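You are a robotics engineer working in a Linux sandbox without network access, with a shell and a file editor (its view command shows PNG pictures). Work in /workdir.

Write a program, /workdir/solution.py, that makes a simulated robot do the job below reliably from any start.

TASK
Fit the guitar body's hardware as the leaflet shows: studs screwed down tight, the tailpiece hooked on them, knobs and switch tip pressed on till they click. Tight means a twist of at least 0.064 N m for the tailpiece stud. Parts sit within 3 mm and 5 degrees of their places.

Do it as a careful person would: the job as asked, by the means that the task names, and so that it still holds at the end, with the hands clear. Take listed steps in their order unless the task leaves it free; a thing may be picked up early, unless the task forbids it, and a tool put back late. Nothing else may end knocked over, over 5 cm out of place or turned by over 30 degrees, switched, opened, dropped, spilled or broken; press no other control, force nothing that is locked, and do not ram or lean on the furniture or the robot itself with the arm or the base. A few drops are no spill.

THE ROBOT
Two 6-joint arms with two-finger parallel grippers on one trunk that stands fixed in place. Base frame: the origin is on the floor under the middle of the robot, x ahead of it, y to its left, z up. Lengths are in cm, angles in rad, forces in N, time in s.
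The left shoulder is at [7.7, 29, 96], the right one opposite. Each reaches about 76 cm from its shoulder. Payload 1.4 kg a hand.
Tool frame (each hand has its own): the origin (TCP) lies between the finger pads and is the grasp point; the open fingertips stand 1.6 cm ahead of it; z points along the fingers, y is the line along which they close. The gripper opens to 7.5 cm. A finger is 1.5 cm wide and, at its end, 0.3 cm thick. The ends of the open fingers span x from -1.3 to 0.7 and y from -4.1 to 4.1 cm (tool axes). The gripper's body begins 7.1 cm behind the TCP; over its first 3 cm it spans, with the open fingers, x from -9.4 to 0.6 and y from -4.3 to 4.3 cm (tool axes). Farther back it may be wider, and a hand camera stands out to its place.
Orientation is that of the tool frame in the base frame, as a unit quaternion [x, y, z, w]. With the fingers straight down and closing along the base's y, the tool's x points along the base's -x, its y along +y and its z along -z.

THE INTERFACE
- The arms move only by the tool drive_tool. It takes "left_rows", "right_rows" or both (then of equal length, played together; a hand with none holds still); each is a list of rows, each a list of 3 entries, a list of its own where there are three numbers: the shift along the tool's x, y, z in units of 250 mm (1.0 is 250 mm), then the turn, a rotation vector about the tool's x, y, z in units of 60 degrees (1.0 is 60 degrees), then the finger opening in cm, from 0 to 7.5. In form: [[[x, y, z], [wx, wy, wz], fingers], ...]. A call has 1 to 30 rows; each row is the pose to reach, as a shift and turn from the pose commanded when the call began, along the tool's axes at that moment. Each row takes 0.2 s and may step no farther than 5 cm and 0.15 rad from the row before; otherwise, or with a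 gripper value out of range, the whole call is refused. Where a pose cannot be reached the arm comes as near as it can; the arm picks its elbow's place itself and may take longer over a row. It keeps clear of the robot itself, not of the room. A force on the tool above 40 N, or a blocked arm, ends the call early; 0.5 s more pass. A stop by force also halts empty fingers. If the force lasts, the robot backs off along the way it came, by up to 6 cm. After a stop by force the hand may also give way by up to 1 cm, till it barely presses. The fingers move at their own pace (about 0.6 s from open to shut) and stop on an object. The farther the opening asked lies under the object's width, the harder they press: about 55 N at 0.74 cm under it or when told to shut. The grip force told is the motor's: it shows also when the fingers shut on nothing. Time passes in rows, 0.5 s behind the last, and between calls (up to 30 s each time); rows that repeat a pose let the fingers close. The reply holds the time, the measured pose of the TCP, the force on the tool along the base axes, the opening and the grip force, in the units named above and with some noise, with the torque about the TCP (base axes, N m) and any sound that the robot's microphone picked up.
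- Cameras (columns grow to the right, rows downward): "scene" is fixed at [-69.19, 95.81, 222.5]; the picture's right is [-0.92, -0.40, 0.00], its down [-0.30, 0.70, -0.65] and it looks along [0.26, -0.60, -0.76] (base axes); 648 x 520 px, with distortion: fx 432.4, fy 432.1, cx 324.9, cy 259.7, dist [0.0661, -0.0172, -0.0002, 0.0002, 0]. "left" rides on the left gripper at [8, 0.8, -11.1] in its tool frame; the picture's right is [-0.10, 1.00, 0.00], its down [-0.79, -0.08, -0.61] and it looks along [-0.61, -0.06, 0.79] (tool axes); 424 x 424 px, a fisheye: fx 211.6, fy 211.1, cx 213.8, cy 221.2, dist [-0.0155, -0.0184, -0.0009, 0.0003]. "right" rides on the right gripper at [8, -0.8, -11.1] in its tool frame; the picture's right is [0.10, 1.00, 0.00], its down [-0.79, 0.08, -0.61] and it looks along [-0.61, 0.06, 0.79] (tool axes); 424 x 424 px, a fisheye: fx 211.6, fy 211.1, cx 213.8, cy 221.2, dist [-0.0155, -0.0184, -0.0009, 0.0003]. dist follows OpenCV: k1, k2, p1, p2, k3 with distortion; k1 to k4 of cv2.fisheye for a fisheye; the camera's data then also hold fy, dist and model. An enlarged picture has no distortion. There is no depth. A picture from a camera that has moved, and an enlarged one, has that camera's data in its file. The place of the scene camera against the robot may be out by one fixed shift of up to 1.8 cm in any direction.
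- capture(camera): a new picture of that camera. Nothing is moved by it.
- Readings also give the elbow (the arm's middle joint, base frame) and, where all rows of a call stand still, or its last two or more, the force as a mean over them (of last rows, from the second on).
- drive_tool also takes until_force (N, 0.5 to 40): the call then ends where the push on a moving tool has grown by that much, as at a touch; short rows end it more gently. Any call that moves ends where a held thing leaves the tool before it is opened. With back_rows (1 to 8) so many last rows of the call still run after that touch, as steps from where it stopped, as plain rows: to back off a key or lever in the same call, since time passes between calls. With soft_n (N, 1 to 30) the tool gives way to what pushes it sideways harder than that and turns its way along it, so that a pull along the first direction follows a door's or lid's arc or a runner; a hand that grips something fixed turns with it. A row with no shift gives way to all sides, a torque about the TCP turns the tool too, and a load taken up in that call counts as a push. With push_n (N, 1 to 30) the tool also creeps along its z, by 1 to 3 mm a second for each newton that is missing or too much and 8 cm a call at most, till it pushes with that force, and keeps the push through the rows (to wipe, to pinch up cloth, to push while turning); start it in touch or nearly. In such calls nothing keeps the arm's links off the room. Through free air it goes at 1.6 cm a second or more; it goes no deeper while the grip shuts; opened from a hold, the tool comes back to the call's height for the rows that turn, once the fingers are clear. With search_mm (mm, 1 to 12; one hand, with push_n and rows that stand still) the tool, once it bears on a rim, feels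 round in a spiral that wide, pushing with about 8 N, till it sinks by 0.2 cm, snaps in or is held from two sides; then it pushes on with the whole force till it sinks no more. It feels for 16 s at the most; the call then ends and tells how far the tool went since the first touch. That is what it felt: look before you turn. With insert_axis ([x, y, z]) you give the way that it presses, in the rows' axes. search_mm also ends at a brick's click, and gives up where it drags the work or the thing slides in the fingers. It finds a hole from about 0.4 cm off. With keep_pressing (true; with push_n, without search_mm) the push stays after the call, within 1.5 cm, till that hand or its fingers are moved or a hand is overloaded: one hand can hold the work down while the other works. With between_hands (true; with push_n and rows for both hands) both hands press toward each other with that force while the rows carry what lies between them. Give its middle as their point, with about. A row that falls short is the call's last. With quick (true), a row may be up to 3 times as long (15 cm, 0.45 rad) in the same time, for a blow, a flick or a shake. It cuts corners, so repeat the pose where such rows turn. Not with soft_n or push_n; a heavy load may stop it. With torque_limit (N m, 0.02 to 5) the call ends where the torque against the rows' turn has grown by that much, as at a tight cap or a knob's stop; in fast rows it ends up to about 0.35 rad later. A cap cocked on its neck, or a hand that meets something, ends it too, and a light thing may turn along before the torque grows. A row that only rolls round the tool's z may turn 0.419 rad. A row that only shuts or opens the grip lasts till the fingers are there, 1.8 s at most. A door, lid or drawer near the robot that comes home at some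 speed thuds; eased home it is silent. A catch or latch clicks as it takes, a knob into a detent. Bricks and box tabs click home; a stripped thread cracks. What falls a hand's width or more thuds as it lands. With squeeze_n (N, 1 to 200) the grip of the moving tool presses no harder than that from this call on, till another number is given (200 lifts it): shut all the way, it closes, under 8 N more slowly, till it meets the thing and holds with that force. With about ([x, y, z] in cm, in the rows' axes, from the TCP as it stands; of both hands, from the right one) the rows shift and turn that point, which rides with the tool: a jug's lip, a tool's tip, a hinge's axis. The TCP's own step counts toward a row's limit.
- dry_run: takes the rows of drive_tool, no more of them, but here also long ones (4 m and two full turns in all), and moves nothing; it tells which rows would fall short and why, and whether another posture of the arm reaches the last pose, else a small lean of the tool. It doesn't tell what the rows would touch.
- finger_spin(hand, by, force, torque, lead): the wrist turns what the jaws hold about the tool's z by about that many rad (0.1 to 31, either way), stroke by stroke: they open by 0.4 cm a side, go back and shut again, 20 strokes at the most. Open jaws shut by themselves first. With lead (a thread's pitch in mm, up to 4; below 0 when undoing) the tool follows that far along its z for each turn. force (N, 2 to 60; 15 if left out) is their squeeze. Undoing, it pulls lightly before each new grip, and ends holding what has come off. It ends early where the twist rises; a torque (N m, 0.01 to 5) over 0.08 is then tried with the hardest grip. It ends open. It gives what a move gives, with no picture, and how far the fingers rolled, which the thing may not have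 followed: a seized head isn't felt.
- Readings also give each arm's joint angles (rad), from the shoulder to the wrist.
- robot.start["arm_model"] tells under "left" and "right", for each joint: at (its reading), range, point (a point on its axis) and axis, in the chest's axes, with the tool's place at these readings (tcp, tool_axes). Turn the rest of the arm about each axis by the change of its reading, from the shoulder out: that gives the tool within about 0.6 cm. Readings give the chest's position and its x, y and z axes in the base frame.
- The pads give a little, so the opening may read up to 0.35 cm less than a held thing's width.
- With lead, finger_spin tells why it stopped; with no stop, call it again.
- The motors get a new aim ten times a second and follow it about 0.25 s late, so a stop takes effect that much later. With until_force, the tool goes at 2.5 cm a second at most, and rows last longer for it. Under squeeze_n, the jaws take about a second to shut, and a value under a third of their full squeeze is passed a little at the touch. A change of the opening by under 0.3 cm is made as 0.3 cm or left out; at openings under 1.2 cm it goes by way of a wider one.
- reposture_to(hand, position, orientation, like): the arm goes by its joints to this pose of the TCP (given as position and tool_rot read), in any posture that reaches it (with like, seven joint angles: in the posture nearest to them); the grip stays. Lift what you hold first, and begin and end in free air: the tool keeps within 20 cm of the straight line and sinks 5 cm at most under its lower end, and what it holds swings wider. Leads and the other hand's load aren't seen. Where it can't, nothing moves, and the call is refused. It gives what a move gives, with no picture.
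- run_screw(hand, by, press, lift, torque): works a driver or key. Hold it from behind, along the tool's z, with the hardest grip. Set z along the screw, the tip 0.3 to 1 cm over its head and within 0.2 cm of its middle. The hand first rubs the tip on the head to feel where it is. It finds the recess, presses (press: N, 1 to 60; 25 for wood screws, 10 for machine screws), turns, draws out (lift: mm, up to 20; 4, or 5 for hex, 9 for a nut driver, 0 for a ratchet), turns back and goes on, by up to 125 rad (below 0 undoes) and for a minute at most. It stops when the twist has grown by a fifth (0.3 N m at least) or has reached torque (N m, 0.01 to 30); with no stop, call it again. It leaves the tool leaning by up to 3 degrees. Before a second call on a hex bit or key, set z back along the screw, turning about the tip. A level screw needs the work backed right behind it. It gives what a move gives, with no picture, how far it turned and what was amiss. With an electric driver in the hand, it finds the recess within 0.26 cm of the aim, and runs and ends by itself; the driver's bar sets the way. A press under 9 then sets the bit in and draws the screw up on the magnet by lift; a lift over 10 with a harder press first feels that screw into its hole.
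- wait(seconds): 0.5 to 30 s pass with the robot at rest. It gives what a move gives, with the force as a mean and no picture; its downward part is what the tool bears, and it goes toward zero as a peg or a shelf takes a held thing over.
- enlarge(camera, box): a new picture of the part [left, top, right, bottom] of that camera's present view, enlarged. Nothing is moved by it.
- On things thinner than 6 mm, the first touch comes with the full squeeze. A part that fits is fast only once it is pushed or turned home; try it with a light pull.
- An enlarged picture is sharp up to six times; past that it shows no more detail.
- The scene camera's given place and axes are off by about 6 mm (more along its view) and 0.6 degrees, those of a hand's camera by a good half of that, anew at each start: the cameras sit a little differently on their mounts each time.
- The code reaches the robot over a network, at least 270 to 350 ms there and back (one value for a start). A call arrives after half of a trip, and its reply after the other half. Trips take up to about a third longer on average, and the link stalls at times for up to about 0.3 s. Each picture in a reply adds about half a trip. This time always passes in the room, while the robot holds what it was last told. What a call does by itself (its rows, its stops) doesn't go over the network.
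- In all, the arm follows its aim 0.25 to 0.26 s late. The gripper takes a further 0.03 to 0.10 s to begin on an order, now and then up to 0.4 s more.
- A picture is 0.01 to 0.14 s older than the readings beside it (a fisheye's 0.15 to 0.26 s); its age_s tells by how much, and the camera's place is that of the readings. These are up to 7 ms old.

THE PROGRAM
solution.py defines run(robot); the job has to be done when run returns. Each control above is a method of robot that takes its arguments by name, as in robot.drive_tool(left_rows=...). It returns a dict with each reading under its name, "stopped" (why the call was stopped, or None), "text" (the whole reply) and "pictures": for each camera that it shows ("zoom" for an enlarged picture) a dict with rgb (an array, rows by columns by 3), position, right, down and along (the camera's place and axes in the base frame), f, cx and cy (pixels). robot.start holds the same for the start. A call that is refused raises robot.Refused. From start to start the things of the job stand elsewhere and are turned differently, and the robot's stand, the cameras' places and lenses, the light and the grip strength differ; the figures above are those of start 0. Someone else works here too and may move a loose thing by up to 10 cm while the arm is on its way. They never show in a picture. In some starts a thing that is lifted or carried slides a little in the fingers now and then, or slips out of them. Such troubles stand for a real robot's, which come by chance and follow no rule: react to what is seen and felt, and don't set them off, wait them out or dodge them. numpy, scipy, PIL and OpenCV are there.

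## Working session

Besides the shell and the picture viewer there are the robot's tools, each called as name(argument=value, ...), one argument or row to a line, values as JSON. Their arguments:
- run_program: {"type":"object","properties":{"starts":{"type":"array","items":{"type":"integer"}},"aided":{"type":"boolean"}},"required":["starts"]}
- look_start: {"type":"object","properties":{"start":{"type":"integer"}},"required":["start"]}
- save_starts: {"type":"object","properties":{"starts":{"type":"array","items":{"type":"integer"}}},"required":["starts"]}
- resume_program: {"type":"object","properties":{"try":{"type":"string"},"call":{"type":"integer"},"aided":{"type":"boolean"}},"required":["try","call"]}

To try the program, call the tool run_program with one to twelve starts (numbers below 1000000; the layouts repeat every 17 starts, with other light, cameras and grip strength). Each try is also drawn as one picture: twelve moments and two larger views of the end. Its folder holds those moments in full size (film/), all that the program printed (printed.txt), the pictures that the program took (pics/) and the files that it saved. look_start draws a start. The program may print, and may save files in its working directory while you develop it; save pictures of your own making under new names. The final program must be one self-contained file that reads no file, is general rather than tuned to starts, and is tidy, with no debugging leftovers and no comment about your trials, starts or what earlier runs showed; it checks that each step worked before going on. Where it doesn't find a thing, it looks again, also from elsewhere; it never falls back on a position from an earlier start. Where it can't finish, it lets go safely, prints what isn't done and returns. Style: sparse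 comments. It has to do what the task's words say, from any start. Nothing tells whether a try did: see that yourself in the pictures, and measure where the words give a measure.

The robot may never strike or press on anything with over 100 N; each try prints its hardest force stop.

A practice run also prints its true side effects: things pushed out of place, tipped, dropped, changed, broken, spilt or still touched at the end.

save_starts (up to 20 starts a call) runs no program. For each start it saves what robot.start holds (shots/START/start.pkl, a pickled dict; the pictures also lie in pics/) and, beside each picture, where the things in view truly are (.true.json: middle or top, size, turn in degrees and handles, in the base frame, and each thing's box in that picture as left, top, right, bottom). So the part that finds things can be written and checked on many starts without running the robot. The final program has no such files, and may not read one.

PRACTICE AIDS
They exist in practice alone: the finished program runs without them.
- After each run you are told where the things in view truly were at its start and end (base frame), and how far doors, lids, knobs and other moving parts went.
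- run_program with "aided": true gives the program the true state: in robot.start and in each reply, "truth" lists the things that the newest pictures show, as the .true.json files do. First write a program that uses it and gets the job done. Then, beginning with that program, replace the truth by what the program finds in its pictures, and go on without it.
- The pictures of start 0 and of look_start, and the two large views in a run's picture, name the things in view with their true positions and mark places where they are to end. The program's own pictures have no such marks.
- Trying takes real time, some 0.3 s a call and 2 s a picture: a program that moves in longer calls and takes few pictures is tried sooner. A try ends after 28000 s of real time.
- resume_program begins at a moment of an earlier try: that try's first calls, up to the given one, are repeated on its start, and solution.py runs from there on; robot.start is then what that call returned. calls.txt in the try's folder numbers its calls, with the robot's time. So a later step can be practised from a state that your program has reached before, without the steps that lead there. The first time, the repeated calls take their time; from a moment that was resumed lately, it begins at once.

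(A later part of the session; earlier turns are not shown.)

```bash
cd /workdir; cat src/h_parts.py src/i_work.py
```

```text
# ---------------------------------------------------------------- the parts
# A part's frame has its origin in the middle of the end that goes down, and z up as fitted.

def tailpiece_shape():
    section = [(-0.85, 0), (0.85, 0), (0.85, 0.8), (0.36, 1.35), (-0.42, 1.35), (-0.85, 0.8)]
    ears = [block([side * x0, y0, 0.2], [side * x1, y1, 0.68]) for side in (-1, 1)
            for x0, x1, y0, y1 in ((3.28, 5.06, 0.29, 0.84), (3.28, 3.64, -0.84, 0.29), (4.56, 5.06, -0.84, 0.29))]
    creases = np.vstack([stroke([-3.28, y, z], [3.28, y, z], Z, 0.4) for y, z in section[3:5]])
    return Group(Placed(Prism(section, -3.28, 3.28), frame([Y, Z, X])), *ears, marks=creases)


def bridge_shape():
    holes = [shifted(ring(0.215, 0.87, 12), [x, 0]) for x in POSTS[:, 0]]
    return Group(Prism(rounded(8.77, 1.35, 0.674), 0, 0.87, 0.2), block([-2.95, -0.2, 0.87], [2.95, 0.2, 1.15], 9),
                 marks=np.vstack(holes + [loop(rounded(6.1, 1.0, 0), 0.87, 0.3)]))


class Part:
    """A kind of part; rests lists its tilts at rest, each with the step of the headings to try."""

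    def __init__(self, name, shape, width, rests, period=360):
        self.name, self.shape, self.width, self.period = name, shape, width, period
        self.round = isinstance(shape, Lathe)
        self.middle = (shape.points.min(0) + shape.points.max(0)) / 2
        self.rests = [turn(Z, yaw) @ turn(Y, tilt) for tilt, step in rests for yaw in range(0, period, step)]

    def resting(self, R, spot):
        """The pose with the middle over a spot of a level surface."""
        offsets = (self.shape.points - self.middle) @ R.T
        return pose(np.asarray(spot) - offsets[:, 2].min() * Z - R @ self.middle, R)

    def centre(self, T):
        return apply(T, self.middle)

    def floor(self, T):
        return apply(T, self.shape.points)[:, 2].min()


PICKUP = Part('pickup', Prism(rounded(8.57, 3.48, 0.65, 3), 0, 2.23, 0.25), 3.48, [(0, 5)], 180)
STUD = Part('stud', Lathe([(0.29, 0), (0.385, 0.1), (0.385, 1.04), (0.648, 1.04), (0.648, 1.175), (0.38, 1.175),
                           (0.38, 1.86), (0.648, 1.86), (0.648, 2.22)],
                          [(0.29, 0), (0.648, 1.04), (0.648, 1.175), (0.648, 1.86), (0.648, 2.22)], 0.08),
            1.3, [(90, 10), (0, 360), (180, 360)])
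TAILPIECE = Part('tailpiece', tailpiece_shape(), 1.7, [(0, 4)])
BRIDGE = Part('bridge', bridge_shape(), 1.35, [(0, 4)], 180)
KNOB = Part('knob', Lathe([(1.25, 0), (1.185, 1.42), (1.055, 1.58)], [(1.25, 0), (1.185, 1.42), (1.055, 1.58), (0.86, 1.585)]),
            2.4, [(0, 360), (180, 360), (92, 15), (37, 20)])
TIP = Part('switch tip', Lathe([(0.363, 0), (0.484, 1.22), (0.444, 1.566), (0.2, 1.772)],
                              [(0.363, 0), (0.191, 0), (0.444, 1.566), (0.2, 1.772)], 0.06),
           0.95, [(84.5, 10), (0, 360)])


def edge_maps(shot):
    """How plain an edge each pixel shows, for eight directions of its normal."""
    gy, gx = np.gradient(200 * np.log(40 + shot.rgb), axis=(0, 1))
    a = np.arange(8) * np.pi / 8
    plain = np.array([np.minimum(norm(gx * c + gy * s, axis=2) / 14, 1) for c, s in zip(np.cos(a), np.sin(a))])
    maps = (plain - 0.6 * np.roll(plain, 4, 0)) * shot.seen + 0.2 * (1 - shot.seen)
    return [cv2.dilate(m.astype(np.float32), np.ones((2, 2))) for m in maps]


def likely_poses(part, shot, spot, radius, count=3):
    """Slides the part's outline, in all its resting poses, over the picture near a spot of a surface."""
    px = np.clip(40 / part.shape.span, 7, 14)
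    view = shot.patch(spot + 0.6 * Z, 2 * radius + 1.5 * part.shape.span + 1.5, px)
    maps, slide, found = edge_maps(view), int(radius * px), []
    maps = [np.pad(m, slide) for m in maps]
    for R in part.rests:
        T = part.resting(R, spot)
        samples = carried(T, part.shape.edges(apply(inv(T), view.eye)))
        u = view.project(samples[:, 0])
        along = view.project(samples[:, 0] + 0.01 * samples[:, 1]) - u
        bins = np.round(np.arctan2(along[:, 0], -along[:, 1]) * 8 / np.pi).astype(int) % 8
        cells = np.unique(np.c_[np.clip(np.round(u + 0.5), 0, view.size - 1).astype(int), bins], axis=0)
        score = sum(maps[k][y:y + 2 * slide + 1, x:x + 2 * slide + 1] for x, y, k in cells) / len(cells)
        j, i = np.unravel_index(score.argmax(), score.shape)
        centre = part.centre(T)
        shift = view.on_level(view.project(centre) + [i - slide, j - slide], centre[2]) - centre
        found.append((score[j, i], pose(shift) @ T))
    return sorted(found, key=lambda f: -f[0])[:count]


# ---------------------------------------------------------------- moving among the things

def raised(T, height):
    return pose(height * Z) @ T


def hand(point, yaw, tilt, depth, roll=0):
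    """The tool pose that has the pads on a point and the fingertips depth cm under it.

    With a tilt below zero the fingers point along the heading yaw, above zero against it.
    """
    R = turn(Z, yaw) @ turn(X, roll) @ turn(Y, tilt) @ DOWN
    corner = [np.interp(tilt, [-25, 0, 25], [0.65, -0.05, -0.75]), 0, 1.7]
    lowest = min((R @ [x, 0, 1.7])[2] for x in (0.65, -0.75))
    offset = R @ corner
    return pose(np.asarray(point) - [offset[0], offset[1], lowest + depth], R)


class Thing:
    def __init__(self, part, T):
        self.part, self.T = part, T

    @property
    def centre(self):
        return self.part.centre(self.T)


class Relief:
    """A height map of the bench."""

    LOW, STEP = np.array([-50, -80]), 0.2

    def __init__(self, body, solids):
        P = grid(self.LOW, -self.LOW, self.STEP, 0)
        self.height = np.where(body.covers(P), 0, np.where((abs(P[..., :2]) < [16, 20]).all(-1), MAT, TABLE))
        for points in [shape.points + np.r_[at, 0] for at, shape in body.fittings] + solids:
            for z in np.unique(np.round(points[:, 2], 1)):
                hull = cv2.convexHull(self.cell(points[points[:, 2] > z - 0.06])[:, ::-1].astype(np.int32))
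                x, y, w, h = cv2.boundingRect(hull)
                part = self.height[y:y + h, x:x + w]
                mask = cv2.fillConvexPoly(np.zeros((h, w), np.uint8), hull - [x, y], 1) > 0
                part[mask] = np.maximum(part[mask], z)

    def cell(self, P):
        return np.clip(np.round((P[..., :2] - self.LOW) / self.STEP).astype(int), 0, np.array(self.height.shape) - 1)

    def grown(self, cm):
        n = 2 * round(cm / self.STEP) + 1
        other = copy.copy(self)
        other.height = cv2.dilate(self.height, cv2.getStructuringElement(cv2.MORPH_ELLIPSE, (n, n)))
        return other

    def at(self, P):
        i = self.cell(P)
        return self.height[i[..., 0], i[..., 1]]

    def clearance(self, T, points):
        P = points @ np.swapaxes(T[..., :3, :3], -1, -2) + T[..., None, :3, 3]
        return P[..., 2] - self.at(P)


def spread(T, deviations):
    """A covariance in outer axes from deviations (cm, degrees) along the axes of a pose."""
    R = np.kron(np.eye(2), T[:3, :3])
    return R @ np.diag(np.r_[deviations[:3], np.radians(deviations[3:])] ** 2) @ R.T


class Work(Bench):
    things, boards = (), ()

    def relief(self, but=None):
        return Relief(self.body, list(self.boards) + [apply(t.T, t.part.shape.points) for t in self.things if t is not but])

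    def travel(self, arm, T, held=None, margin=1.5):
        """Moves by the joints, lifting the shoulder as far as it takes to pass over everything."""
        q, relief, points = arm.cal.posture(T), self.relief(held).grown(1.2), Fingers(arm.width).points()
        if held:
            points = np.vstack([points, apply(held.G, held.part.shape.points)])
        n = int(max(norm(T[:3, 3] - arm.tool[:3, 3]) / 3, abs(q - arm.q).max() / 0.1)) + 2
        path, lift, up = np.linspace(arm.q, q, n), np.zeros(n), -np.eye(6)[1]
        for _ in range(12):
            poses = np.array([arm.cal.predict(p, 0)[0] for p in path + np.outer(lift, up)])
            lack = margin - relief.clearance(poses, points).min(1)
            if lack.max() < 0.2:
                break
            lift += np.clip(lack, 0, 3) / 35
        lift = np.maximum(lift, np.maximum(np.r_[lift[1:], 0], np.r_[0, lift[:-1]]))
        lift = np.minimum(np.maximum.accumulate(lift), np.maximum.accumulate(lift[::-1])[::-1])
        arm.follow(np.vstack([(path + np.outer(lift, up))[int(lift[0] == 0):], q]))

    def view(self, arm, *targets):
        """The whole view and close-ups of (point, span), with their poses put right by the body."""
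        shots = [arm.picture()] + [arm.picture(point, span) for point, span in targets]
        self.sighted = self.sight(arm, shots)
        return shots

    def refit(self, thing, shots, deviations, axes=np.eye(4)):
        reach = np.clip(2 * max(deviations[:3]), 0.15, 0.8)
        fit = Fit(thing.part.shape, thing.T, shots, spread(axes, deviations), np.geomspace(reach, 0.05, 6), thing.centre)
        return fit
```

```bash
cd /workdir; cat dev/hz.py dev/build.py dev/S.py
```

```text
# ---- dev harness
import pickle, io, time, os, sys, traceback
np.set_printoptions(precision=3, suppress=True, linewidth=170)
LOG = []
class Tap:
    def __init__(s, robot, n=0):
        s.robot, s.start, s.Refused, s.n = robot, robot.start, robot.Refused, n
        s.truth = {}; s.t = 0
    def __getattr__(s, name):
        def call(**kw):
            r = getattr(s.robot, name)(**kw); s.n += 1; LOG.append((name, kw, r)); s.t = r.get('t', s.t); s.r = r
            if 'truth' in r: s.truth = r['truth']
            extra = [l for l in r['text'].split('\n') if l and not l.startswith(('left_', 'right_', 'chest', 't:', 'left joints', 'right joints'))]
            if extra and name not in ('capture', 'enlarge'): print('   #%d' % s.n, ' | '.join(extra)[:300])
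            return r
        return call
class Pk(pickle.Pickler):
    def persistent_id(s, o):
        if isinstance(o, Tap): return 'robot'
        if isinstance(o, type) and globals().get(o.__name__) is o and o.__module__ == Tap.__module__: return 'c' + o.__name__
        for k, v in SHARED.items():
            if o is v: return 'g' + k
SHARED = {k: v for k, v in globals().items() if isinstance(v, Solid)}
def dump(o, f):
    with open(f, 'wb') as h: Pk(h).dump(o)
def load(f, robot=None):
    class Un(pickle.Unpickler):
        def persistent_load(s, k): return robot if k == 'robot' else globals()[k[1:]]
    return Un(open(f, 'rb')).load()
def checkpoint(b, name):
    dump((b.robot.n, b), name + '.ck'); print('checkpoint', name, 'call', b.robot.n, 't', b.robot.t)
def restore(robot, f):
    tap = Tap(robot); tap.n, b = load('/workdir/runs/' + f + '.ck', tap); b.body = Body(); return b
def draw(shot, items, sc=2, col=(255, 0, 255)):
    im = cv2.resize(shot.rgb[:, :, ::-1].astype(np.uint8), None, fx=sc, fy=sc, interpolation=cv2.INTER_CUBIC)
    m = cv2.resize(shot.seen, None, fx=sc, fy=sc) < .5; im[m] = im[m] * .8 + [40, 0, 0]
    for shape, T in items:
        P = apply(T, shape.edges(apply(inv(T), shot.eye))[:, 0])
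        for u in shot.project(P):
            if np.abs(u).max() < 3000: cv2.circle(im, tuple(np.round(((u + .5) * sc - .5) * 16).astype(int)), 10, col, -1, cv2.LINE_AA, 4)
    return im
def mont(ims, cols, out='/workdir/dev/m.png', labels=None):
    ims = [i.copy() for i in ims]
    for k, i in enumerate(ims): cv2.putText(i, str(labels[k] if labels else k), (3, 14), 0, .45, (0, 255, 255), 1)
    h = max(i.shape[0] for i in ims); w = max(i.shape[1] for i in ims)
    ims = [np.pad(i, ((0, h - i.shape[0]), (0, w - i.shape[1]), (0, 0))) for i in ims]
    while len(ims) % cols: ims.append(np.zeros_like(ims[0]))
    cv2.imwrite(out, np.vstack([np.hstack(ims[i:i + cols]) for i in range(0, len(ims), cols)]))
IMS = []
def show(label, shot, items=(), sc=1): IMS.append((label, draw(shot, items, sc)))
def deg(d): return np.r_[d[:3], np.degrees(d[3:])]
def guarded(f):
    def run(robot):
        try: f(robot)
        except Exception: traceback.print_exc(file=sys.stdout)
        for k in range(0, len(IMS), 20): mont([i[1] for i in IMS[k:k + 20]], 5 if len(IMS) > 12 else 4, 'show%d.png' % (k // 20), [i[0] for i in IMS[k:k + 20]])
        dump((robot.start, LOG), 'log.pkl'); dump(VIEWS, 'views.pkl')
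    return run
def truth(b, name):
    return [t for t in b.robot.truth if t['name'].endswith(name) and 'centre' in t]
def boot(robot, arms='LR'):
    b = Bench(Tap(robot)); L, R = b.left, b.right
    b.B = np.array([t['centre'] for t in robot.start['truth'] if t['name'] == 'guitar body'][0]); b.B[2] = 78.4
    b.B[:2] = np.round((b.B[:2] - [4.5, 3]) / 5) * 5 + [4.5, 3]; b.B[1] += .05
    for A, O in ((R, L), (L, R)):
        s = 1 if A is L else -1
        if A.side[0].upper() not in arms: continue
        O.swing(O.cal.base @ pose([28, -35 * s, 96], DOWN))
        b.find_body(A)
        for k, (p, yaw, tilt) in enumerate((([-4, 2, 9], -40, -12), ([-6, 6 * s, 5], -70, -20), ([-3, 5 * s, 6], 10, -35), ([-9, 4 * s, 5], -20, 10))):
            try: A.swing(pose(p, turn(Z, yaw * s) @ turn(Y, tilt) @ DOWN))
            except Trouble: continue
            ok = b.sight(A, [A.picture()])
            if k == 0: print('fingers', b.find_fingers(A))
            if not ok: print('sight failed')
        A.line(moved(A.tool, np.r_[0, 0, 6, 0, 0, 0]))
    return b
def work(b):
    b.__class__ = Work
    if not b.things: b.things = []
    return b
def tr(b, name, near=None):
    ts = truth(b, name)
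    if near is not None: ts = sorted(ts, key=lambda t: norm((np.array(t['centre']) - b.B - near)[:2]))[:1]
    return [(np.round(np.array(t['centre']) - b.B, 2).tolist(), t['yaw'], t['tilt']) for t in ts]
def box(c, size, yaw, z0, z1):
    return apply(pose([c[0], c[1], 0], turn(Z, yaw)), block([-size[0] / 2, -size[1] / 2, z0], [size[0] / 2, size[1] / 2, z1]).points)
def scene1(b):
    B = b.B; o = lambda x, y, z: np.array([x, y, z]) - B
    def th(part, R, x, y, z): t = Thing(part, part.resting(R, o(x, y, z))); b.things.append(t); return t
    lie = lambda h, t=90: turn(Z, h) @ turn(Y, t)
    b.things = []
    b.pu = [th(PICKUP, turn(Z, 47), 50.7, -27.2, 74), th(PICKUP, turn(Z, -69), 63.1, -24.6, 74)]
    b.st = [th(STUD, lie(161), 26.8, 34.4, 74), th(STUD, lie(78), 54.8, 18.3, 74)]
    b.tp = th(TAILPIECE, np.eye(3), 41.5, 24.1, 76.3); b.br = th(BRIDGE, np.eye(3), 41.5, 29.5, 76.3)
    b.kn = [th(KNOB, np.eye(3), 41.1, -28.6, 74), th(KNOB, np.eye(3), 20.1, -29.7, 75), th(KNOB, lie(-90, 40), 30, -36.2, 74)]
    b.tip = th(TIP, lie(22, 84.5), 40.4, -22.8, 74)
    b.boards = [box(o(35, 27, 0), (27, 13), 0, TABLE, -3.4), box(o(23.4, -29.4, 0), (12.5, 12.5), 1, TABLE, -3.4)]
def look(b, A, th, dev, tag, axes=None, span=None, extra=(), upd=True):
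    if getattr(th, 'G', None) is not None: th.T = A.tool @ th.G
    c = th.centre; span = span or th.part.shape.span * 1.2 + 1
    s = b.view(A, (c, span), *extra)
    if getattr(th, 'G', None) is not None: th.T = A.tool @ th.G
    f = b.refit(th, s[1:], dev, np.eye(4) if axes is None else A.tool)
    print(tag, 'sight', b.sighted, round(b.last[0].support, 2), deg(b.last[0].x), '| fit', round(f.support, 2), deg(f.x), '| at', f.T[:3, 3], 'z', f.T[:3, 2], 'h %.1f' % heading(f.T[:3, 0]))
    if upd:
        th.T = f.T
        if getattr(th, 'G', None) is not None: th.G = inv(A.tool) @ f.T
    for x in s[1:]: show(tag, x, [(th.part.shape, f.T), (b.body, np.eye(4))])
    VIEWS.append((tag, s, th.part.name, f.T, A.tool, A.width))
    return f
VIEWS = []
REST = [.3, .3, .03, .3, .3, 4]

def ident(b, A, th, tag, floor, radius=.8):
    c = th.centre; s = b.view(A, (c, th.part.shape.span * 1.2 + 2.5)); res = []
    for sc, T in likely_poses(th.part, s[1], np.r_[c[:2], floor], radius, 8):
        t = Thing(th.part, T); f = b.refit(t, s[1:], [.2, .2, .03, .3, .3, 8]); res.append((f.support, sc, f.T))
    res.sort(key=lambda r: -r[0]); print(tag, b.sighted, [(round(r[0], 2), round(float(r[1]), 2), round(heading(r[2][:3, 2]))) for r in res])
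    th.T = res[0][2]; show(tag, s[1], [(th.part.shape, th.T)]); VIEWS.append((tag, s, th.part.name, th.T, A.tool, A.width))
def pick(b, A, th, grip, opening, squeeze, tag, rest=REST):
    A.jaws(opening); b.travel(A, raised(grip(), 2.5)); look(b, A, th, rest, tag + ' hover')
    A.line(raised(grip(), .4)); A.settle(raised(grip(), .2), [.08, .08, .1, .5, .5, 1], [0, 0, 1.5]); look(b, A, th, rest, tag + ' low')
    A.settle(grip(), [.08, .08, .04, .5, .5, 1], [0, 0, 1.5]); print('off', deg(gap(grip(), A.tool)))
    r = A.jaws(0, squeeze_n=squeeze); print('width', A.width, r[A.side + '_grip_force']); look(b, A, th, [.1, .1, .03, 1, 1, 3], tag + ' shut')
    th.G = inv(A.tool) @ th.T
    A.line(raised(A.tool, 2)); print('G', th.G[:3, 3], th.G[:3, 2])
def put(b, A, th, goal, opening, tag, dev=[.05, .03, .05, .5, 2, .5], within=[.05, .05, .04, .7, .7, 2]):
    b.travel(A, raised(goal, 2) @ inv(th.G), th); look(b, A, th, dev, tag + ' over', 1)
    T = lambda h: raised(goal, h) @ inv(th.G)
    A.line(T(.35)); A.settle(T(.2), [.08, .08, .1, .7, .7, 2], th.G[:3, 3]); look(b, A, th, dev, tag + ' near', 1)
    print(A.settle(T(0), within, th.G[:3, 3]), deg(gap(goal, A.tool @ th.G)))
    if opening:
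        A.jaws(opening); th.T = A.tool @ th.G; th.G = None
        A.line(raised(A.tool, 2.5))
def upright(th, p, yaw, tilt):
    T = pose(p, turn(Z, yaw) @ turn(Y, tilt) @ DOWN) @ th.G
    return pose(p, swing(T[:3, 2], Z) @ T[:3, :3])
def screw(b, A, th, c, n=13):
    top = 2.03; th.T = pose(np.r_[c, top - 2.2])
    H = lambda yaw, z: hand(np.r_[c, z], yaw, 0, .75)
    yaws = np.arange(-180, 180, 5); ok = yaws[A.chain.room(A.cal.postures(np.array([H(y, 2) for y in yaws]))) > .1]
    hi, lo = ok[-1], ok[-1] - 200
    A.jaws(2.6); b.travel(A, raised(H(hi, top), 2.5)); b.view(A); A.line(H(hi, top)); A.settle(H(hi, top), [.15, .15, .1, 2, 2, 5], [0, 0, 1.5], 3)
    def arc(a, z0, e, z1):
        path = [A.q]
        for y, z in zip(np.linspace(a, e, 8), np.linspace(z0, z1, 8)): path.append(A.cal.solve(H(y, z), path[-1], A.way))
        return path[2:]
    for k in range(n):
        A.jaws(0, squeeze_n=35); low = max(top - .07, 1.29)
        r = A.follow(arc(hi, top - .1, lo, low - .1), free=False); print('tw %.2f %.0f' % (r[A.side + '_torque'][2], (A.aim - A.q)[5] * 1000), end=' '); top = low
        A.jaws(2.6); A.follow(arc(lo, top, hi, top)); print(np.round(gap(H(hi, top), A.tool)[:3], 2), end=' | ')
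    A.line(raised(A.tool, 3)); th.T = pose(np.r_[c, -.9]); look(b, A, th, [.02, .02, .15, .2, .2, 1], 'end'); print(tr(b, 'stud', th.centre))
KP=np.array([120,120,120,10,10,10.])
def push(A,T,F,point,n=4):
    q=A.cal.solve(T,A.q,A.way); here,J=A.cal.predict(q,A.way)
    tq=(lever(here[:3,:3]@point)@J)[:3].T@np.asarray(F,float)/100
    aim=q+SAG+tq/KP+np.clip(tq/KP*3,-SLACK,SLACK)
    return A.send(list(np.linspace(A.aim,aim,n)[1:])+[aim]*2)
def relax(A): A.send(list(np.linspace(A.aim,A.q+SAG,4))[1:]+[A.q+SAG]*2)
def pressin(b,A,th,goal,top,zs,low,dev):
    E=A.edges.copy(); at=lambda z: pose([0,0,z-goal[2,3]])@goal
    for z in zs:
        print(A.settle(at(z)@inv(th.G),[.04,.04,.08,1,1,3],th.G[:3,3],4),z,deg(gap(at(0),A.tool@th.G)),A.force,b.robot.n)
        if (A.tool@th.G)[2,3]>z+.25: break
    A.edges=E
    look(b,A,th,dev,'on',1,upd=False)
    for f in (3,6,9,12,16,20,25,30):
        z=(A.tool@th.G)[2,3]
        r=push(A,at(max(z,low))@inv(th.G),[0,0,-f],th.G[:3,3]); print(f,deg(gap(at(0),A.tool@th.G)),A.force,(A.aim-A.q)*1000)
        if 'snap' in r['text'] or 'click' in r['text']: print([k for k in r if 'left' not in k and 'right' not in k], r.get('sound')); break
    relax(A); print(deg(gap(at(0),A.tool@th.G)))
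    look(b,A,th,dev,'in',1,upd=False)
    A.jaws(th.part.width+1.5); th.T=A.tool@th.G; th.G=None; A.line(raised(A.tool,2.5)); look(b,A,th,[.1,.1,.2,1,1,1],'free'); print(tr(b,th.part.name,th.centre))
import sys,glob,numpy as np
def text(extra=()):
    s=''.join(open(f).read() for f in sorted(glob.glob('/workdir/src/[a-z]_*.py')))
    if '#OUTLINE#' in s:
        O=np.load('/workdir/dev/outline.npy')
        s=s.replace('#OUTLINE#','\n'.join('    '+' '.join('(%.2f, %.2f),'%tuple(p) for p in O[i:i+6]) for i in range(0,len(O),6)))
    return s+''.join(open(f).read() for f in extra)
if __name__=='__main__':
    open('/workdir/solution.py','w').write(text(sys.argv[1:]))
import build
exec(compile(build.text(['/workdir/dev/hz.py']),'sol','exec'))
```

```bash
cd /workdir; cat dev/e21.py dev/e22.py dev/pf.py dev/mt.py; ls shots runs start0 start0/pics; ls shots/1 shots/1/pics
```

```text
def pressin(b,A,th,goal,top,zs,low,dev):
    E=A.edges.copy(); at=lambda z: pose([0,0,z-goal[2,3]])@goal
    for z in zs:
        print(A.settle(at(z)@inv(th.G),[.04,.04,.08,1,1,3],th.G[:3,3],4),z,deg(gap(at(0),A.tool@th.G)),A.force,b.robot.n)
        if (A.tool@th.G)[2,3]>z+.25: break
    A.edges=E
    look(b,A,th,dev,'on',1,upd=False)
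    for f in (3,6,9,12,16,20,25,30):
        z=(A.tool@th.G)[2,3]
        r=push(A,at(max(z,low))@inv(th.G),[0,0,-f],th.G[:3,3]); print(f,deg(gap(at(0),A.tool@th.G)),A.force,(A.aim-A.q)*1000)
        if 'click' in r['text']: print([k for k in r if 'left' not in k and 'right' not in k], r.get('sound')); break
    relax(A); print(deg(gap(at(0),A.tool@th.G)))
    look(b,A,th,dev,'in',1,upd=False)
    A.jaws(th.part.width+1.5); th.T=A.tool@th.G; th.G=None; A.line(raised(A.tool,2.5)); look(b,A,th,[.1,.1,.2,1,1,1],'free'); print(tr(b,th.part.name,th.centre))
@guarded
def run(robot):
    b=work(restore(robot,'015_start1/boot')); L,R=b.left,b.right; scene1(b); A=R; th=b.kn[0]
    dev=[.05,.03,.05,.5,2,.5]; L.swing(L.cal.base @ pose([28, 40, 96], DOWN))
    def grip(): return hand(apply(th.T,[0,0,1.57]),20,-10,1.0)
    pick(b,A,th,grip,4.5,45,'kn')
    goal=upright(th,np.r_[POTS[0],1.7],50,-10)
    put(b,A,th,goal,0,'kn',dev=dev,within=[.03,.03,.05,.7,.7,3])
    checkpoint(b,'knabove')
    pressin(b,A,th,goal,1.43,(1.45,1.2,1.0,.7,.4),.3,dev)
    for yaw,tilt in ((0,-40),(60,-40),(110,-10)):
        try: b.travel(A,hand(th.centre+[0,0,2.5]-1.0*level(yaw),yaw,tilt,0)); look(b,A,th,[.1,.1,.1,1,1,1],'seated',upd=False)
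        except Trouble as e: print(e)
    checkpoint(b,'kn')
    th=b.tip; b.travel(A,hand(th.centre+[0,0,3],22,-10,0)); ident(b,A,th,'tip',TABLE)
    def grip(): return hand(apply(th.T,[0,0,1.1]),heading(th.T[:3,2]),-10,.35)
    pick(b,A,th,grip,2.4,20,'tip')
    best=(-9,)
    for x,y in ((-8,-6),(-7,-17),(8,-10),(-6.5,-5)):
        for yaw in range(-180,180,5):
            rm=min(A.chain.room(A.cal.postures(hand([x,y,.5],yaw,t,.4))) for t in (-10,42))
            if rm>best[0]: best=(rm,x,y,yaw)
    print(best); _,x,y,yaw=best
    goal=TIP.resting(turn(Z,yaw-heading(th.T[:3,2]))@th.T[:3,:3],[x,y,.05])
    put(b,A,th,goal,2.4,'lay',dev=dev); ident(b,A,th,'laid',0)
    checkpoint(b,'laid')
    def grip(): return hand(apply(th.T,[0,0,1.2]),heading(th.T[:3,2]),42,.38)
    pick(b,A,th,grip,2.4,30,'tip2')
    checkpoint(b,'tilted')
    goal=upright(th,np.r_[SWITCH,2.15],40,-45)
    put(b,A,th,goal,0,'tip',dev=dev,within=[.025,.025,.05,.7,.7,3])
    checkpoint(b,'tipabove')
    pressin(b,A,th,goal,1.9,(1.9,1.65,1.4,1.1,.8),.76,dev)
    for yaw,tilt in ((0,-40),(70,-40),(110,-10)):
        try: b.travel(A,hand(th.centre+[0,0,2.5]-1.0*level(yaw),yaw,tilt,0)); look(b,A,th,[.1,.1,.1,1,1,1],'seated',upd=False)
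        except Trouble as e: print(e)
    checkpoint(b,'tip')

@guarded
def run(robot):
    b=work(restore(robot,'030_start1/kn')); L,R=b.left,b.right; A=R; dev=[.05,.03,.05,.5,2,.5]; b.tip.part=TIP
    th=b.tip; b.travel(A,hand(th.centre+[0,0,3],22,-10,0)); ident(b,A,th,'tip',TABLE)
    def grip(): return hand(apply(th.T,[0,0,1.1]),heading(th.T[:3,2]),-10,.2)
    pick(b,A,th,grip,1.8,20,'tip')
    best=(-9,)
    for x,y in ((-7,-6),(7,-8),(-6.5,-3),(0,-4.8)):
        for yaw in range(-180,180,5):
            rm=min(A.chain.room(A.cal.postures(hand([x,y,.5],yaw,t,.4))) for t in (-10,42))
            if rm>best[0] and x==7: best=(rm,x,y,yaw)
    print(best); _,x,y,yaw=best
    goal=TIP.resting(turn(Z,yaw-heading(th.T[:3,2]))@th.T[:3,:3],[x,y,.05])
    put(b,A,th,goal,1.8,'lay',dev=dev); ident(b,A,th,'laid',0)
    for yaw,tilt in ((0,-30),(45,-40),(-40,-10),(20,15)):
        try: b.travel(A,hand(th.centre+[0,0,2.5]-1.0*level(yaw),yaw,tilt,0)); look(b,A,th,[.1,.1,.1,1,1,1],'round',upd=False)
        except Trouble as e: print(e)
    checkpoint(b,'laid')
    def grip(): return hand(apply(th.T,[0,0,1.2]),heading(th.T[:3,2]),42,.35)
    pick(b,A,th,grip,2.0,30,'tip2')
    checkpoint(b,'tilted')
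    goal=upright(th,np.r_[SWITCH,2.15],60,-45)
    put(b,A,th,goal,0,'tip',dev=dev,within=[.025,.025,.05,.7,.7,3])
    checkpoint(b,'tipabove')
    pressin(b,A,th,goal,1.9,(1.9,1.65,1.4,1.1,.8),.76,dev)
    for yaw,tilt in ((70,-40),(110,-10)):
        try: b.travel(A,hand(th.centre+[0,0,2.5]-1.0*level(yaw),yaw,tilt,0)); look(b,A,th,[.1,.1,.1,1,1,1],'seated',upd=False)
        except Trouble as e: print(e)
    checkpoint(b,'tip')
from S import *
from scipy.optimize import least_squares
def pfit(make,p0,T0,shots,reaches,prior,vs=.06,fix=(),sig=.15):
    """parametric fit; edges re-sampled every round, points move by finite differences through nearest samples"""
    names=list(p0); p=np.array([p0[k] for k in names],float); pp=p.copy(); n=len(p); x=np.zeros(6); sh=np.zeros((len(shots),3)); eyes={}
    gid=[eyes.setdefault(tuple(s.eye.round(2)),len(eyes)) for s in shots]; Ts=[s.T.copy() for s in shots]
    for reach in reaches:
        T=moved(T0,x); S=make(**dict(zip(names,p))); Sd=[make(**dict(zip(names,p+.004*np.eye(n)[k]))) for k in range(n)]
        A=[];b=[];W=[]
        for i,s in enumerate(shots):
            s.T=moved(Ts[i],np.r_[sh[gid[i]],0,0,0]); eye=apply(inv(T),s.eye); loc=S.edges(eye); E=carried(T,loc); k=s.shows(E[:,0]); loc,E=loc[k],E[k]
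            if len(E)<3: continue
            px=max(reach*np.median(s.scale(E[:,0])),1.5); u,nn,w,_=match(E,s,px); P=E[:,0]; here=s.project(P); r=((here-u)*nn).sum(1)
            G=((s.project(P+.01*np.eye(3)[:,None])-here)*nn).sum(2).T*100; J=np.zeros((len(P),n+6+3*len(shots)))
            for k in range(n):
                Q=Sd[k].all_edges(eye); d=norm(Q[None,:,0]-loc[:,None,0],axis=2)+.3*(1-abs(loc[:,1]@Q[:,1].T))+.05*(1-loc[:,2]@Q[:,2].T); dP=Q[d.argmin(1),0]-loc[:,0]
                dP-=loc[:,1]*(dP*loc[:,1]).sum(1)[:,None]; dP[norm(dP,axis=1)>.012]=0; J[:,k]=(G*(dP@T[:3,:3].T)).sum(1)/.004
            J[:,n:n+6]=np.c_[G,np.cross(P-T[:3,3],G)]; J[:,n+6+3*gid[i]:n+9+3*gid[i]]=-G; sg=max(px/3,.8); A.append(J/sg); b.append(r/sg); W.append(w)
        A=np.vstack(A);b=np.concatenate(b);W=np.concatenate(W); pr=np.r_[[1e-5 if k in fix else sig for k in names],prior,np.full(sh.size,vs)]; cur=np.r_[p-pp,x,sh.ravel()]; d=np.zeros(len(cur))
        for _ in range(6):
            w=W/(1+((b+A@d)/1.5)**2)**2; H=A.T*w@A+np.diag(pr**-2.); d=-np.linalg.solve(H,A.T@(w*b)+cur/pr**2)
        p+=d[:n]; x+=d[n:n+6]; sh+=d[n+6:].reshape(-1,3)
    T=moved(T0,x); S=make(**dict(zip(names,p)))
    for i,s in enumerate(shots): s.T=moved(Ts[i],np.r_[sh[gid[i]],0,0,0])
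    print({k:round(float(v),3) for k,v in zip(names,p)},'sd',np.sqrt(np.diag(inv(H)))[:n]); print('pose',T[:3,3],deg(x),'support',(w.sum()/len(w)).round(2),'shifts',sh[:len(eyes)].round(2).tolist())
    return S,T
import sys,cv2,numpy as np,glob
# usage: mt.py out cols scale files...
out,cols,sc=sys.argv[1],int(sys.argv[2]),float(sys.argv[3]); fs=sys.argv[4:]
ims=[]
for f in fs:
    im=cv2.imread(f); im=cv2.resize(im,None,fx=sc,fy=sc,interpolation=cv2.INTER_CUBIC if sc>1 else cv2.INTER_AREA)
    cv2.putText(im,f.split('/')[-1][:-4],(3,14),0,0.45,(0,255,255),1); ims.append(im)
h=max(i.shape[0] for i in ims); w=max(i.shape[1] for i in ims)
ims=[np.pad(i,((0,h-i.shape[0]),(0,w-i.shape[1]),(0,0))) for i in ims]
while len(ims)%cols: ims.append(np.zeros_like(ims[0]))
cv2.imwrite(out,np.vstack([np.hstack(ims[i:i+cols]) for i in range(0,len(ims),cols)]))
runs:
002_start1
003_start1
004_start1
005_start1
006_start2
007_start2
008_start15
008_start2
009_start2
010_start1
010_start2
010_start3
010_start4
011_start1
012_start1
013_start1
014_start1
015_start1
016_start1
017_start1
018_start1
019_start1
020_start1
021_start1
022_start1
023_start1
024_start1
025_start1
026_start1
027_start1
028_start1
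029_start1
030_start1
031_start1

shots:
0
1
10
11
12
13
14
15
16
2
3
4
5
6
7
8
9

start0:
pics

start0/pics:
000_left.json
000_left.png
000_right.json
000_right.png
000_scene.json
000_scene.png
shots/1:
pics
start.pkl

shots/1/pics:
000_left.json
000_left.png
000_left.true.json
000_right.json
000_right.png
000_right.true.json
000_scene.json
000_scene.png
000_scene.true.json
```

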